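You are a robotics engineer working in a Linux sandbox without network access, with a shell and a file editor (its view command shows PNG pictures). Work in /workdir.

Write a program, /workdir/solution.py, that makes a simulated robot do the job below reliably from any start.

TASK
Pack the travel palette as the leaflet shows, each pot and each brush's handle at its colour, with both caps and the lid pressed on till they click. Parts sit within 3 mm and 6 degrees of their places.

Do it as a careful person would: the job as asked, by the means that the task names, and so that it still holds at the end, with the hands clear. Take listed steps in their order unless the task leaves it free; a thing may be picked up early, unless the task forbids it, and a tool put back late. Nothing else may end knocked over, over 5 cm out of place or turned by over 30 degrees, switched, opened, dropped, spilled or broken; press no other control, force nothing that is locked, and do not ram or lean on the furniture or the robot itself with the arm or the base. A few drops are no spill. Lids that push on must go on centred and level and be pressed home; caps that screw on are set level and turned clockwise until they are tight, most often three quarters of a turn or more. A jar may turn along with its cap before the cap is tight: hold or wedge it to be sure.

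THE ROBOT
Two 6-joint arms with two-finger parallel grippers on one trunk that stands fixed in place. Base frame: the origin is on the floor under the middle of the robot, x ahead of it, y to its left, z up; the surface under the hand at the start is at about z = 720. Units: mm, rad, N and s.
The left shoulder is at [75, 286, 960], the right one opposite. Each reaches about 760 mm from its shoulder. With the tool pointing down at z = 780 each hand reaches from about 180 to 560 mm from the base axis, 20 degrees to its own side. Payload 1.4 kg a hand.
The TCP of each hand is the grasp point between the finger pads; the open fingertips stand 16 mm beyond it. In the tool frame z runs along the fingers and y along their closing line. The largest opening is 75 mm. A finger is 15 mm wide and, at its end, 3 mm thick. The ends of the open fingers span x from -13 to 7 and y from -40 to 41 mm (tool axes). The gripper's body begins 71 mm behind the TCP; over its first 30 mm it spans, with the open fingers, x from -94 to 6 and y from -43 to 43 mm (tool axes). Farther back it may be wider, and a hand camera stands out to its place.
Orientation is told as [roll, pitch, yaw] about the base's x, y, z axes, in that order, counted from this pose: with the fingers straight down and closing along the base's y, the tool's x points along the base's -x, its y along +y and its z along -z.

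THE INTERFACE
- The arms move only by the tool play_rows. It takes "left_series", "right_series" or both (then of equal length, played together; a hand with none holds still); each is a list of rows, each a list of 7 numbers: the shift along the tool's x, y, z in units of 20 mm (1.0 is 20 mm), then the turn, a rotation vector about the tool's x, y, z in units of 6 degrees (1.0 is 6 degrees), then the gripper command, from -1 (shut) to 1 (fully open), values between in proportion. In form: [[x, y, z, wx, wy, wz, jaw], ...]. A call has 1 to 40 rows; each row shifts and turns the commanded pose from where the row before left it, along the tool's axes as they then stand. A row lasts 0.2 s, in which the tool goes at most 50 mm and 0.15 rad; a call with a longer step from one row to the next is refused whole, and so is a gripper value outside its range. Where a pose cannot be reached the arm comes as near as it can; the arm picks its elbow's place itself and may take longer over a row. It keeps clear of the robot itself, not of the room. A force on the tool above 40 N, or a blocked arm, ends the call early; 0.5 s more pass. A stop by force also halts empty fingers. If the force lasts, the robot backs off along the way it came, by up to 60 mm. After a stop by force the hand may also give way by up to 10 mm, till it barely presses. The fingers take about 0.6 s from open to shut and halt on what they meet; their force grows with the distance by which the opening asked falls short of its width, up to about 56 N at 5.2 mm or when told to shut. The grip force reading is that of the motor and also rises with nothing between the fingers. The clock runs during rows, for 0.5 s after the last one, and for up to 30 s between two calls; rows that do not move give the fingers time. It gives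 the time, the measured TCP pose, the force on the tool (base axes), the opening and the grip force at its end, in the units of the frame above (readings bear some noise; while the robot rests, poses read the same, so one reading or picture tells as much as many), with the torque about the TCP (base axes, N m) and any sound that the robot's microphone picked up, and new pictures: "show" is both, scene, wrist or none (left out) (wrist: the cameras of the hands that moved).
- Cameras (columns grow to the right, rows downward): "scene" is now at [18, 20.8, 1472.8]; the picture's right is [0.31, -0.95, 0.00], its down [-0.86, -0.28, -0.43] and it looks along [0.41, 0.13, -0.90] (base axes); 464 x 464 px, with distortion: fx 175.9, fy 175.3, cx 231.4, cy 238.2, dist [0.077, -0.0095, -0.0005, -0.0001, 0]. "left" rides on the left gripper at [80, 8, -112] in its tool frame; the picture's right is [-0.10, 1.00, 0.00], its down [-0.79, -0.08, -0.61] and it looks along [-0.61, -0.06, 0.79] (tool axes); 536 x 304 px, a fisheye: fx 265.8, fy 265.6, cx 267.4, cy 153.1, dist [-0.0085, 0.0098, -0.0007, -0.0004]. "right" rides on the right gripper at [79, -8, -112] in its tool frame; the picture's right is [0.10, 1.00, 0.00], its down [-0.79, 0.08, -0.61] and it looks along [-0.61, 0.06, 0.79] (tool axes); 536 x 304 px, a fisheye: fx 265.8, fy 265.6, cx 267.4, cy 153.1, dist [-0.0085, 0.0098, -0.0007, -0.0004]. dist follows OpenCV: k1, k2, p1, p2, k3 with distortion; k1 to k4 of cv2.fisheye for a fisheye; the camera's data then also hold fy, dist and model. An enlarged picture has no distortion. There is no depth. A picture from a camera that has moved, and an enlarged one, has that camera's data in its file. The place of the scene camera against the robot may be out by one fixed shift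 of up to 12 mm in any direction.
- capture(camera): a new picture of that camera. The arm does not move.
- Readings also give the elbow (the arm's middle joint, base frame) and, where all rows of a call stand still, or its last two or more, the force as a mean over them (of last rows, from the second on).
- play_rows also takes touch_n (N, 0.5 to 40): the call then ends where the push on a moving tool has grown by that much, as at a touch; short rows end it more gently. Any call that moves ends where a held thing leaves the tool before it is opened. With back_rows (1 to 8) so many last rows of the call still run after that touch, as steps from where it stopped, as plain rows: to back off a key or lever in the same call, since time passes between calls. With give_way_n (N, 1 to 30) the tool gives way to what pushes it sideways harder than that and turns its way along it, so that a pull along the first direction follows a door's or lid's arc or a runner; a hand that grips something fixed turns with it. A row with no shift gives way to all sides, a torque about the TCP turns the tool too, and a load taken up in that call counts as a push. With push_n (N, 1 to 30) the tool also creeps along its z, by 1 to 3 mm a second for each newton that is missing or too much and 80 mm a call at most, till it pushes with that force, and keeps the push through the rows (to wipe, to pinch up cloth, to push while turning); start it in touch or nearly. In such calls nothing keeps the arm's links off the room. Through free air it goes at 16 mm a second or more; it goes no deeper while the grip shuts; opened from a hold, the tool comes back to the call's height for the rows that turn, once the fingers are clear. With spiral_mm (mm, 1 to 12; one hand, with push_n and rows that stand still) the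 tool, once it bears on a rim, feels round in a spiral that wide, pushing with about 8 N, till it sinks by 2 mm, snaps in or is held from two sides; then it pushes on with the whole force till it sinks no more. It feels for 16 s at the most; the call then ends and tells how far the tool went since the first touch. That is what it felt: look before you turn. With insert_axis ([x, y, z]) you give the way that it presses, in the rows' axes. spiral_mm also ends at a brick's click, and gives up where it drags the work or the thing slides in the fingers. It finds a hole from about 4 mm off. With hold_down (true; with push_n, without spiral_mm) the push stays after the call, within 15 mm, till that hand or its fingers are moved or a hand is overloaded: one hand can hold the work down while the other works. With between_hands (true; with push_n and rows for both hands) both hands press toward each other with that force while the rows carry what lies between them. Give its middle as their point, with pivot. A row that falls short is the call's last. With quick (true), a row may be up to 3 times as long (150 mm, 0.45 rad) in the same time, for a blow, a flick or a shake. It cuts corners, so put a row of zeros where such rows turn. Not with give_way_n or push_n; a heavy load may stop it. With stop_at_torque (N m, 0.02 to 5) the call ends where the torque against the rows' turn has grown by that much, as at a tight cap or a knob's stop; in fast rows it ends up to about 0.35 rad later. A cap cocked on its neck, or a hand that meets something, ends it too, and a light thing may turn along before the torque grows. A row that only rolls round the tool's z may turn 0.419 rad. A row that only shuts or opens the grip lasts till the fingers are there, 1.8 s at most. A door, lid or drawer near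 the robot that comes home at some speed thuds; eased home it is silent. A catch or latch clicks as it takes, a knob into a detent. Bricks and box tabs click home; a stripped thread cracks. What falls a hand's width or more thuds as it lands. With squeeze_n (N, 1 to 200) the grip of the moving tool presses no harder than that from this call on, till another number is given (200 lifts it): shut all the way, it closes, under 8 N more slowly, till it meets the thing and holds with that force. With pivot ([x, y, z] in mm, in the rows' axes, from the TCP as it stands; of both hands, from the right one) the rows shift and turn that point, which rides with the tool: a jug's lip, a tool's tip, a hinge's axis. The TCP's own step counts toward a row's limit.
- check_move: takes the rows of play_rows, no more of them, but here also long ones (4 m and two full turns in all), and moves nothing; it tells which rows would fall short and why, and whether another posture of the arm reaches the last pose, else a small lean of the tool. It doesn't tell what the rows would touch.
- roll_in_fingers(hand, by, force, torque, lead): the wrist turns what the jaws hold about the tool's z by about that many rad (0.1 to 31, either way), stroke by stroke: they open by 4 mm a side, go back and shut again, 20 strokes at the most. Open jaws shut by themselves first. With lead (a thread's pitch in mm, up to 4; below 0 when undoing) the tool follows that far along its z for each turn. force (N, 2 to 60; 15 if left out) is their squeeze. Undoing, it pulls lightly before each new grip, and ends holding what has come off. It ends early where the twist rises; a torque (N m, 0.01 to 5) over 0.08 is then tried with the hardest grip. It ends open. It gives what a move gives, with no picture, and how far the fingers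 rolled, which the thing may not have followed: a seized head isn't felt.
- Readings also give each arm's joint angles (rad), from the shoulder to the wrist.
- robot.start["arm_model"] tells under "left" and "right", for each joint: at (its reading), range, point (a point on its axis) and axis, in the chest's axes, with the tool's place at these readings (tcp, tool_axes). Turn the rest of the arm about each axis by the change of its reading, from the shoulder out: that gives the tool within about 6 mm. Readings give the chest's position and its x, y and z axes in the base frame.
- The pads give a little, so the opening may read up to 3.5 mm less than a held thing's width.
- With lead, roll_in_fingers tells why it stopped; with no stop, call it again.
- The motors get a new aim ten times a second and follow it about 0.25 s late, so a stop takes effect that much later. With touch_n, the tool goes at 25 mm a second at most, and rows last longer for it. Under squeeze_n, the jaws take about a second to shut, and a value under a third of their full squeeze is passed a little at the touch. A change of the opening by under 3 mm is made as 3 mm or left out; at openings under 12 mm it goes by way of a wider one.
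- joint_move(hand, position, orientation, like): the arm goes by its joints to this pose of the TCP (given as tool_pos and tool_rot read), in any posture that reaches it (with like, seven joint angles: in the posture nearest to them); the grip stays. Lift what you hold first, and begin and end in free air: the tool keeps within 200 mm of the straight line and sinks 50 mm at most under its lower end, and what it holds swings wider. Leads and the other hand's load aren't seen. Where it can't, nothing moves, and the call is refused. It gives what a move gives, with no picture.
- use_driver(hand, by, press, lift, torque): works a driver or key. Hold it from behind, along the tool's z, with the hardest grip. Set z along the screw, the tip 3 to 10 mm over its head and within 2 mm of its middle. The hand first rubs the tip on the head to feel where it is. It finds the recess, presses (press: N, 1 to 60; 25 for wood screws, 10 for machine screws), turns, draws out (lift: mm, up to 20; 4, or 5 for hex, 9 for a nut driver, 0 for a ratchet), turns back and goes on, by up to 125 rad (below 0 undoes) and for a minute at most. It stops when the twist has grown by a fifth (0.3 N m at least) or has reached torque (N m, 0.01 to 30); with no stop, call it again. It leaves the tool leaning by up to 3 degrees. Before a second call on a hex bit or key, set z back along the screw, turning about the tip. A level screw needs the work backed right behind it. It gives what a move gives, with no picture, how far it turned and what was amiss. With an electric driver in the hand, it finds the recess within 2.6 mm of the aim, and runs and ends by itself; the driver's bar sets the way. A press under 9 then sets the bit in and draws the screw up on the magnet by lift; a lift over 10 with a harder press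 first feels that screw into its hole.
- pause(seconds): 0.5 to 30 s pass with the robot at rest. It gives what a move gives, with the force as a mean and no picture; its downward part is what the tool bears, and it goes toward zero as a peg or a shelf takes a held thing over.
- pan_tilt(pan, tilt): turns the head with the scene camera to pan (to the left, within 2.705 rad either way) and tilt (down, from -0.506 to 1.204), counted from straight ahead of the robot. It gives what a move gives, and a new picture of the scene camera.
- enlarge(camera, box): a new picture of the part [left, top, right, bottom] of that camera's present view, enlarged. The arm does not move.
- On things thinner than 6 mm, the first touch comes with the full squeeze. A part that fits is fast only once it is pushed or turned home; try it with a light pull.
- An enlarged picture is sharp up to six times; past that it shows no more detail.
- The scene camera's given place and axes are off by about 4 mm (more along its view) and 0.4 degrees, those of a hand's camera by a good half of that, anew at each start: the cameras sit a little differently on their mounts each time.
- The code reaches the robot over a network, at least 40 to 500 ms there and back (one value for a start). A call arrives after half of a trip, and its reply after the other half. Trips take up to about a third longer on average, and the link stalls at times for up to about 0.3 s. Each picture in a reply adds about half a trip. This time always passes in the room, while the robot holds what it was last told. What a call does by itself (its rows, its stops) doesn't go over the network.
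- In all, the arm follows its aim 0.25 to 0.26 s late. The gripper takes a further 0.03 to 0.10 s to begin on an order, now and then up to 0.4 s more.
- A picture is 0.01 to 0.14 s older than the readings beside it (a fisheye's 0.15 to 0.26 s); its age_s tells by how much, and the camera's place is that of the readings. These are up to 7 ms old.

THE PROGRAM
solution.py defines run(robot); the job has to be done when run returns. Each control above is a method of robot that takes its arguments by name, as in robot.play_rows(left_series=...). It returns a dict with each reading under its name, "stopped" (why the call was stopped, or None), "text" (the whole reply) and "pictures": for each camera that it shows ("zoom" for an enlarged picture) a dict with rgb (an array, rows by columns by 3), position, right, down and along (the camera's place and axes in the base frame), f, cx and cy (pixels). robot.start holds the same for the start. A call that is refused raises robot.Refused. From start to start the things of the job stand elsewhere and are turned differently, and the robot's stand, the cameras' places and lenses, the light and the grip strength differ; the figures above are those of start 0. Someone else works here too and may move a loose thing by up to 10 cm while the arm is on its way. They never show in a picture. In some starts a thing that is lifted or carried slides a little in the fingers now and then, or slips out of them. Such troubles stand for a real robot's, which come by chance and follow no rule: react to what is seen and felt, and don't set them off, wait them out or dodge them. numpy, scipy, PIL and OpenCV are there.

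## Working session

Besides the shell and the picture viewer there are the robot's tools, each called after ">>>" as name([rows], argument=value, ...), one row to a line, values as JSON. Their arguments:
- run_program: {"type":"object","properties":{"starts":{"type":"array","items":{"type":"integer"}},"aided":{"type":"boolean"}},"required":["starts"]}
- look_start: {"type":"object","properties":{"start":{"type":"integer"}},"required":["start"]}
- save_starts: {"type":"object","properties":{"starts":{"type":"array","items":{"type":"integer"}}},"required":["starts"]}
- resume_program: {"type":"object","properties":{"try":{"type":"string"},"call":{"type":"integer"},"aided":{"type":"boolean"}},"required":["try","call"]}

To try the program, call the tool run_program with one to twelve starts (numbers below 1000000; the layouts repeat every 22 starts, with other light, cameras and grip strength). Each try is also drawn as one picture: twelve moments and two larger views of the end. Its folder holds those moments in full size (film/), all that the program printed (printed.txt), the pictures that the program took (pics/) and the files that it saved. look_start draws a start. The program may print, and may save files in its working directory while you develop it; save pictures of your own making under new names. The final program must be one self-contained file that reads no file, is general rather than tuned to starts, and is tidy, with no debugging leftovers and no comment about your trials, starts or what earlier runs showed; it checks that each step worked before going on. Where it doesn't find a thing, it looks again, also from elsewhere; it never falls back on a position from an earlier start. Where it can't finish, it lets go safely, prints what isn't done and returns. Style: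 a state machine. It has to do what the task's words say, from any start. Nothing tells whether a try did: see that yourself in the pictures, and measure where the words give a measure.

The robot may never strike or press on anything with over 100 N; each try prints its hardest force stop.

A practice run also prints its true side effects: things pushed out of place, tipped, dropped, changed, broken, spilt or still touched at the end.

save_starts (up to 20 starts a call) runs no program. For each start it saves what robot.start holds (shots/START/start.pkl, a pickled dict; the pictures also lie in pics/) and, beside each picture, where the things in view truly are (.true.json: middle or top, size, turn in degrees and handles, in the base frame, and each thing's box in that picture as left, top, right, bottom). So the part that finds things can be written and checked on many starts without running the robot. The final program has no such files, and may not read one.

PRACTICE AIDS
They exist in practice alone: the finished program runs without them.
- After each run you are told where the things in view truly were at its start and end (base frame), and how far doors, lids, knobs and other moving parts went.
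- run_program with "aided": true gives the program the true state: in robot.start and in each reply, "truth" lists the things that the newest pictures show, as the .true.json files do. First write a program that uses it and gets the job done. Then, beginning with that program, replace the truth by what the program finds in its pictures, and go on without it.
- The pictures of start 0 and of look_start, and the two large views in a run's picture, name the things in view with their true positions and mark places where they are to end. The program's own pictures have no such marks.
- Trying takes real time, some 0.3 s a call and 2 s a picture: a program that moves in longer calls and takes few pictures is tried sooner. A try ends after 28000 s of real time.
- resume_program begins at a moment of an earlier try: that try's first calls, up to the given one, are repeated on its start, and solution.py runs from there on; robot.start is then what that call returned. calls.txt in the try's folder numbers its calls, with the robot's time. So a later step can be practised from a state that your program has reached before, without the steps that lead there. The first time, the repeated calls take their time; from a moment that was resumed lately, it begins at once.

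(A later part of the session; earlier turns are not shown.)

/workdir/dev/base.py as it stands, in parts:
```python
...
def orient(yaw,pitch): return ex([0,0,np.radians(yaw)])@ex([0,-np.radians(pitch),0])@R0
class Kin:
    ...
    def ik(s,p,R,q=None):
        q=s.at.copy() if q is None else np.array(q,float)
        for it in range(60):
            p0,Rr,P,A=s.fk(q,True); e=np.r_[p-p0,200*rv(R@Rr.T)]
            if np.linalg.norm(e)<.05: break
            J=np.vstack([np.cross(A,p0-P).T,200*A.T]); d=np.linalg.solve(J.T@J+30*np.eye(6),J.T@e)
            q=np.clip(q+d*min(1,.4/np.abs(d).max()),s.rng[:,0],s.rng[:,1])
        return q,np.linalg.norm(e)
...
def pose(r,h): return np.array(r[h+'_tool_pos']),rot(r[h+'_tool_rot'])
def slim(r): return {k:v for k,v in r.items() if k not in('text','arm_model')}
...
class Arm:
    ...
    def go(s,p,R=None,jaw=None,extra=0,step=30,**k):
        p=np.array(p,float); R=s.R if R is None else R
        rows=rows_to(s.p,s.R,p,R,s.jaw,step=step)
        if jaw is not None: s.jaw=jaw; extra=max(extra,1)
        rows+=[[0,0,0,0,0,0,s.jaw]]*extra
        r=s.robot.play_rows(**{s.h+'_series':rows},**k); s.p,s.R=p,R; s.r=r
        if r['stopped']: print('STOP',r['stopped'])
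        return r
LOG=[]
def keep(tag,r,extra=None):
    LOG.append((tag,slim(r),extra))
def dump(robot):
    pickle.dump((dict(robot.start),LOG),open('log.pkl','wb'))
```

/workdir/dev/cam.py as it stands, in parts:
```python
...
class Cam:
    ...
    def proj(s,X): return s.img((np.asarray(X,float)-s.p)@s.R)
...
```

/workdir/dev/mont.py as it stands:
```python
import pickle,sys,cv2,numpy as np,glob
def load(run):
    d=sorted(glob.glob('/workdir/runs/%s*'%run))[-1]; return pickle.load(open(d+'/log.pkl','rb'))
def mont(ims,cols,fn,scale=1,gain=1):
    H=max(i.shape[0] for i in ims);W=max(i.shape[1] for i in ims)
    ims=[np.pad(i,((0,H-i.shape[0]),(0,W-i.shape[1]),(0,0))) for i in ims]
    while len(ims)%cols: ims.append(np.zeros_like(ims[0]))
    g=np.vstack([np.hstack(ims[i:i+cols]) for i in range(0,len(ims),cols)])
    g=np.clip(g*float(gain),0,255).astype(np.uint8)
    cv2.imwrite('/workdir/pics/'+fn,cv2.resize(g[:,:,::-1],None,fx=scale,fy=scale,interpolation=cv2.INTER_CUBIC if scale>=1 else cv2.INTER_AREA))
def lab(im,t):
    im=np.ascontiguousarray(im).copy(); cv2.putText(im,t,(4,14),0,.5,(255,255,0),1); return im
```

View /workdir/pics/m2.png

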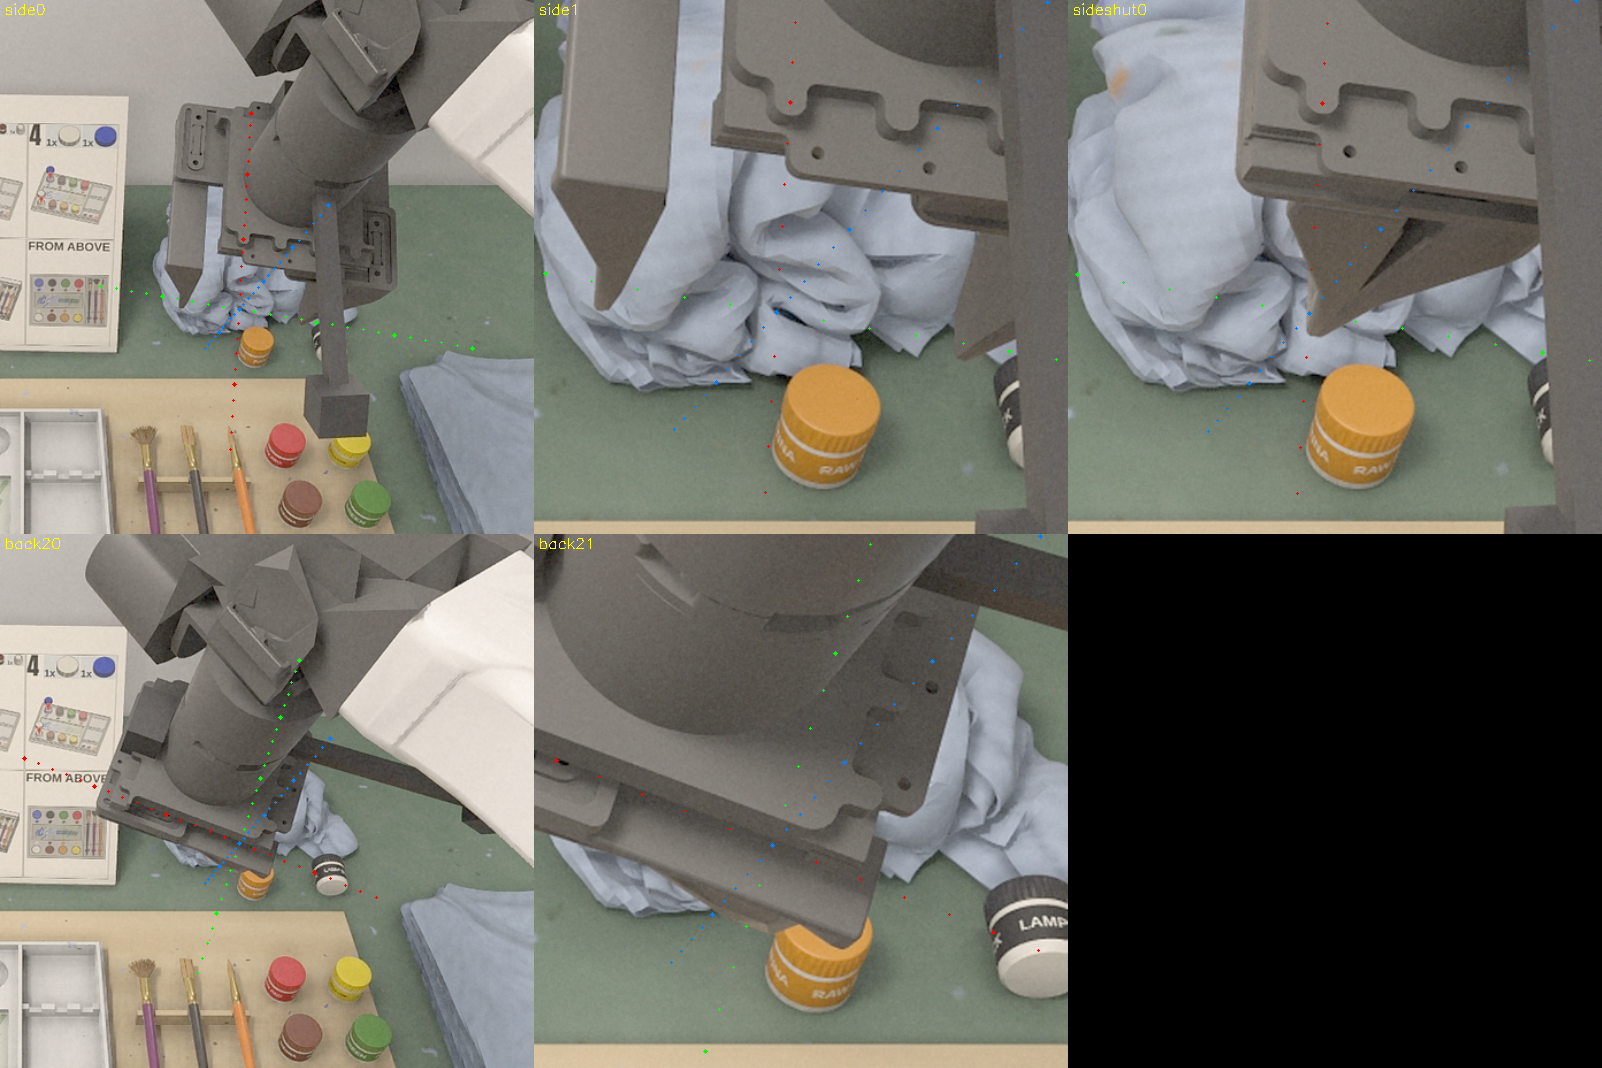

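```bash
cd /workdir/dev && cat > e4.py <<'E'
def run(robot):
    L=Arm(robot,'left'); Rr=Arm(robot,'right')
    Rr.go([350,-200,950],orient(0,0)); L.go([330,170,1040],orient(-90,50))
    def shot(tag,X,hw):
        c=robot.capture(camera='left')['pictures']['left']; p,R=pose(Rr.r,'right'); d=p+R@X-c['position']; v=np.array([d@c['right'],d@c['down'],d@c['along']])
        u,w=cv2.fisheye.projectPoints(v[None,None],np.zeros(3),np.zeros(3),np.array([[c['f'],0,c['cx']],[0,c['fy'],c['cy']],[0,0,1]]),c['dist'])[0].ravel(); hw=hw*c['f']/np.linalg.norm(v)
        keep(tag,robot.enlarge(camera='left',box=[int(u-hw),int(max(0,w-hw)),int(u+hw),int(w+hw)]),slim(Rr.r))
    Rr.go([310,-20,900],orient(0,0),jaw=-1); shot('side',[0,0,-70],120)
    Rr.go([310,20,1000],orient(0,0)); shot('sidetip',[-20,0,-25],55)
    Rr.go([320,10,1000],orient(90,0),jaw=0);  shot('front',[0,0,-25],55)
    Rr.go([320,10,1000],orient(90,0),jaw=-1);  shot('frontshut',[0,0,-25],55)
    Rr.go([320,-100,900],orient(0,0),jaw=1)
    for j in(1,0,-.5,-.72,-1):
        Rr.go([340,-150,800],orient(0,0),jaw=j,extra=3); keep('own%g'%j,robot.enlarge(camera='right',box=[100,20,436,200]),slim(Rr.r)); print(j,Rr.r['right_opening'])
    dump(robot)
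E
cat base.py e4.py > ../solution.py
```

```text
(no output)
```

>>> run_program(starts=[5])

```text
start 5: the program ran to its end; ended at 25 s after 25 calls; force stops 0; side effects: none; picture: runs/009_start5/film.png
truly, at the start (base frame, mm): cobalt blue pot middle [347.0, -278.0, 745.0], turned 93.0 degrees; lamp black pot middle [626.0, -354.0, 737.0], turned 84.0 degrees; sap green pot middle [415.0, -332.0, 747.0], turned -90.0 degrees; cadmium red pot middle [480.0, -265.0, 747.0], turned -90.0 degrees; titanium white pot middle [350.0, -332.0, 745.0], turned -90.0 degrees; burnt sienna pot middle [415.0, -265.0, 747.0], turned -90.0 degrees; raw sienna pot middle [617.0, -264.0, 738.0], turned -120.0 degrees; lemon yellow pot middle [480.0, -332.0, 747.0], turned -90.0 degrees; short flat brush middle [408.0, -166.0, 749.0], turned -90.0 degrees; fan blender brush middle [407.0, -119.0, 749.0], turned -90.0 degrees; sable brush middle [408.0, -211.0, 749.0], turned -90.0 degrees; blue pot cap middle [266.0, -242.0, 735.0], turned 147.0 degrees; white pot cap middle [285.0, -332.0, 735.0], turned -90.0 degrees; travel palette lid middle [415.0, 395.0, 753.0], turned 0.0 degrees; palette tray middle [415.0, 80.0, 742.0], turned -90.0 degrees; palette board middle [415.0, 80.0, 735.0], turned -90.0 degrees
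truly, at the end (base frame, mm): cobalt blue pot middle [347.0, -278.0, 745.0], turned 93.0 degrees; lamp black pot middle [626.0, -354.0, 737.0], turned 84.0 degrees; sap green pot middle [415.0, -332.0, 747.0], turned -90.0 degrees; cadmium red pot middle [480.0, -265.0, 747.0], turned -90.0 degrees; titanium white pot middle [350.0, -332.0, 745.0], turned -90.0 degrees; burnt sienna pot middle [415.0, -265.0, 747.0], turned -90.0 degrees; raw sienna pot middle [617.0, -264.0, 738.0], turned -120.0 degrees; lemon yellow pot middle [480.0, -332.0, 747.0], turned -90.0 degrees; short flat brush middle [408.0, -166.0, 749.0], turned -90.0 degrees; fan blender brush middle [407.0, -119.0, 749.0], turned -90.0 degrees; sable brush middle [408.0, -211.0, 749.0], turned -90.0 degrees; blue pot cap middle [266.0, -242.0, 735.0], turned 147.0 degrees; white pot cap middle [285.0, -332.0, 735.0], turned -90.0 degrees; travel palette lid middle [415.0, 395.0, 753.0], turned 0.0 degrees; palette tray middle [415.0, 80.0, 742.0], turned -90.0 degrees; palette board middle [415.0, 80.0, 735.0], turned -90.0 degrees
STOP stopped in row 3 (right hand): the arm was blocked (arm near the robot's body); the commanded pose is now the measured one
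1 74.7
0 37.6
-0.5 18.8
-0.72 10.7
-1 0.0
```

```bash
cd /workdir/dev; cat ../runs/009*/printed.txt | cut -c1-200; python3 -c "
from mont import *
from cam import *
from base import pose
st,L=load('009'); ims=[]
for t,r,e in L[:6]:
    c=Cam(r['pictures']['zoom']); p,R=pose(e,'right'); im=np.clip(255*(c.rgb/255.)**.55,0,255).astype(np.uint8)
    for a,col in zip(np.eye(3),[(255,0,0),(0,255,0),(0,128,255)]):
        for k in range(-12,10): cv2.circle(im,tuple((c.proj(p+R@a*k*10)).astype(int)),2 if k%5==0 else 1,col,-1)
    ims.append(lab(im,t))
mont(ims,3,'m2.png')
"
```

```text
STOP stopped in row 3 (right hand): the arm was blocked (arm near the robot's body); the commanded pose is now the measured one
1 74.7
0 37.6
-0.5 18.8
-0.72 10.7
-1 0.0
```

View /workdir/pics/m2.png

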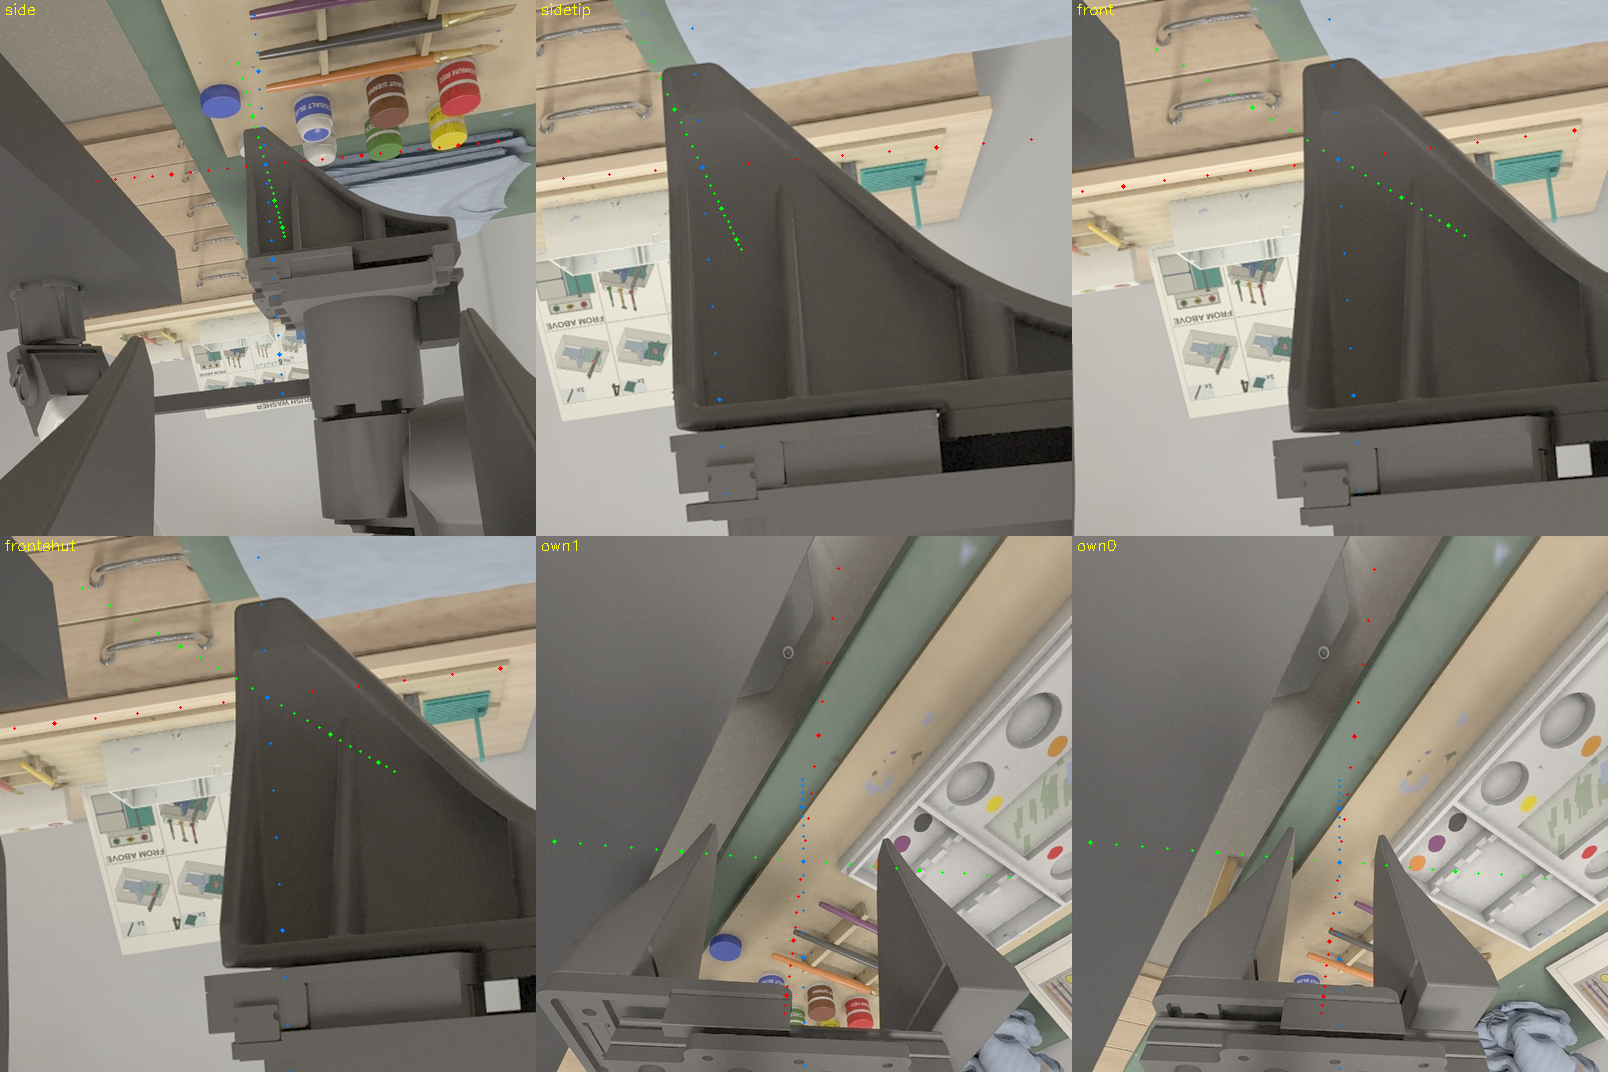

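```bash
cd /workdir/dev
cat > e5.py <<'E'
def run(robot):
    s=robot.start; T={t['name']:t for t in s['truth']}
    c=np.array(T['sable brush']['centre'])+[7,291,0]; c[2]=0
    c[:2]=np.round((c[:2]-[15,30])/50)*50+[15,30]
    L=Arm(robot,'left'); Rr=Arm(robot,'right'); rng=np.random.default_rng(int(c[0]+c[1]))
    def park(a):
        g=1 if a is L else -1
        a.go([a.p[0],a.p[1],max(a.p[2],900)] if abs(a.R[2,2])>.95 else a.p+[-60,0,100]); a.go([330,g*400,950],orient(g*20,0)); a.go([30,g*590,950],orient(g*90,0))
    def unpark(a):
        g=1 if a is L else -1; a.go([330,g*400,950],orient(g*20,0))
    park(L);park(Rr)
    r=robot.pan_tilt(pan=float(np.arctan2(c[1]-60,c[0])),tilt=1.0); keep('scene',r,(None,c)); sc=r['pictures']['scene']; T.update({t['name']:t for t in r['truth']})
    for tag,x0,x1,y0,y1 in(('tray',-170,170,-190,190),('pots',-200,240,-470,-170),('lid',-170,170,170,480)):
        X=np.array([[x,y,735] for x in(x0,x1) for y in(y0,y1)])+c; d=X-sc['position']; v=d@np.array([sc['right'],sc['down'],sc['along']]).T
        u=cv2.projectPoints(v,np.zeros(3),np.zeros(3),np.array([[sc['f'],0,sc['cx']],[0,sc['fy'],sc['cy']],[0,0,1]]),sc['dist'])[0][:,0]
        z=robot.enlarge(camera='scene',box=[int(v) for v in np.clip(np.r_[u.min(0),u.max(0)],0,463)]); keep('s_'+tag,z,(None,c)); T.update({t['name']:t for t in z['truth']})
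    def shot(a,tag,box=[134,30,402,190]):
        z=robot.enlarge(camera=a.h,box=box); keep(tag,z,(slim(a.r),c,a.h))
    def over(a,X,back,pmin=0,yaw=None):
        b=np.array([60,300 if a is L else -300]); y=np.degrees(np.arctan2(X[1]-b[1],X[0]-b[0])) if yaw is None else yaw
        for pitch in range(pmin,46,5):
            R=orient(y,pitch); p=np.array(X)+[0,0,back]-R[:,2]*16; q,e=a.K.ik(p,R)
            if e<.3 and q[2]>.5: a.go([a.p[0],a.p[1],max(a.p[2],830)]); a.go([p[0],p[1],max(p[2],830)],R); a.go(p); return True
    unpark(Rr)
    for d in([-40,-130,860],[-80,-100,820]):
        if over(Rr,c+d,0,10): shot(Rr,'tray',[100,20,436,200])
    names=[n for n in T if 'pot' in n]; pick=[n for n in names if 'cap' in n or 'white' in n or 'cobalt' in n or 'black' in n or 'raw' in n]+list(rng.choice([n for n in names if n.split()[0] in('sap','cadmium','burnt','lemon')],2,replace=False))
    for n in pick:
        t=T[n]
        if over(Rr,[*t['centre'][:2],max(t['foot_top_z'][1],750)],25,int(rng.choice([0,10,20]))): shot(Rr,n)
    for n in('sable brush','short flat brush','fan blender brush')[int(rng.integers(3)):][:2]:
        if over(Rr,np.array(T[n]['centre'])+[-30,0,0],30,0,0): shot(Rr,n)
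    park(Rr); unpark(L)
    for d in([0,20,870],[-40,100,820]):
        if over(L,c+d,0,5): shot(L,'tray',[100,20,436,200])
    if over(L,[*T['travel palette lid']['centre'][:2],777],25,0,0): shot(L,'lid')
    LOG.append(('truth',T,None)); dump(robot)
E
cat base.py e5.py > ../solution.py
```

```text
(no output)
```

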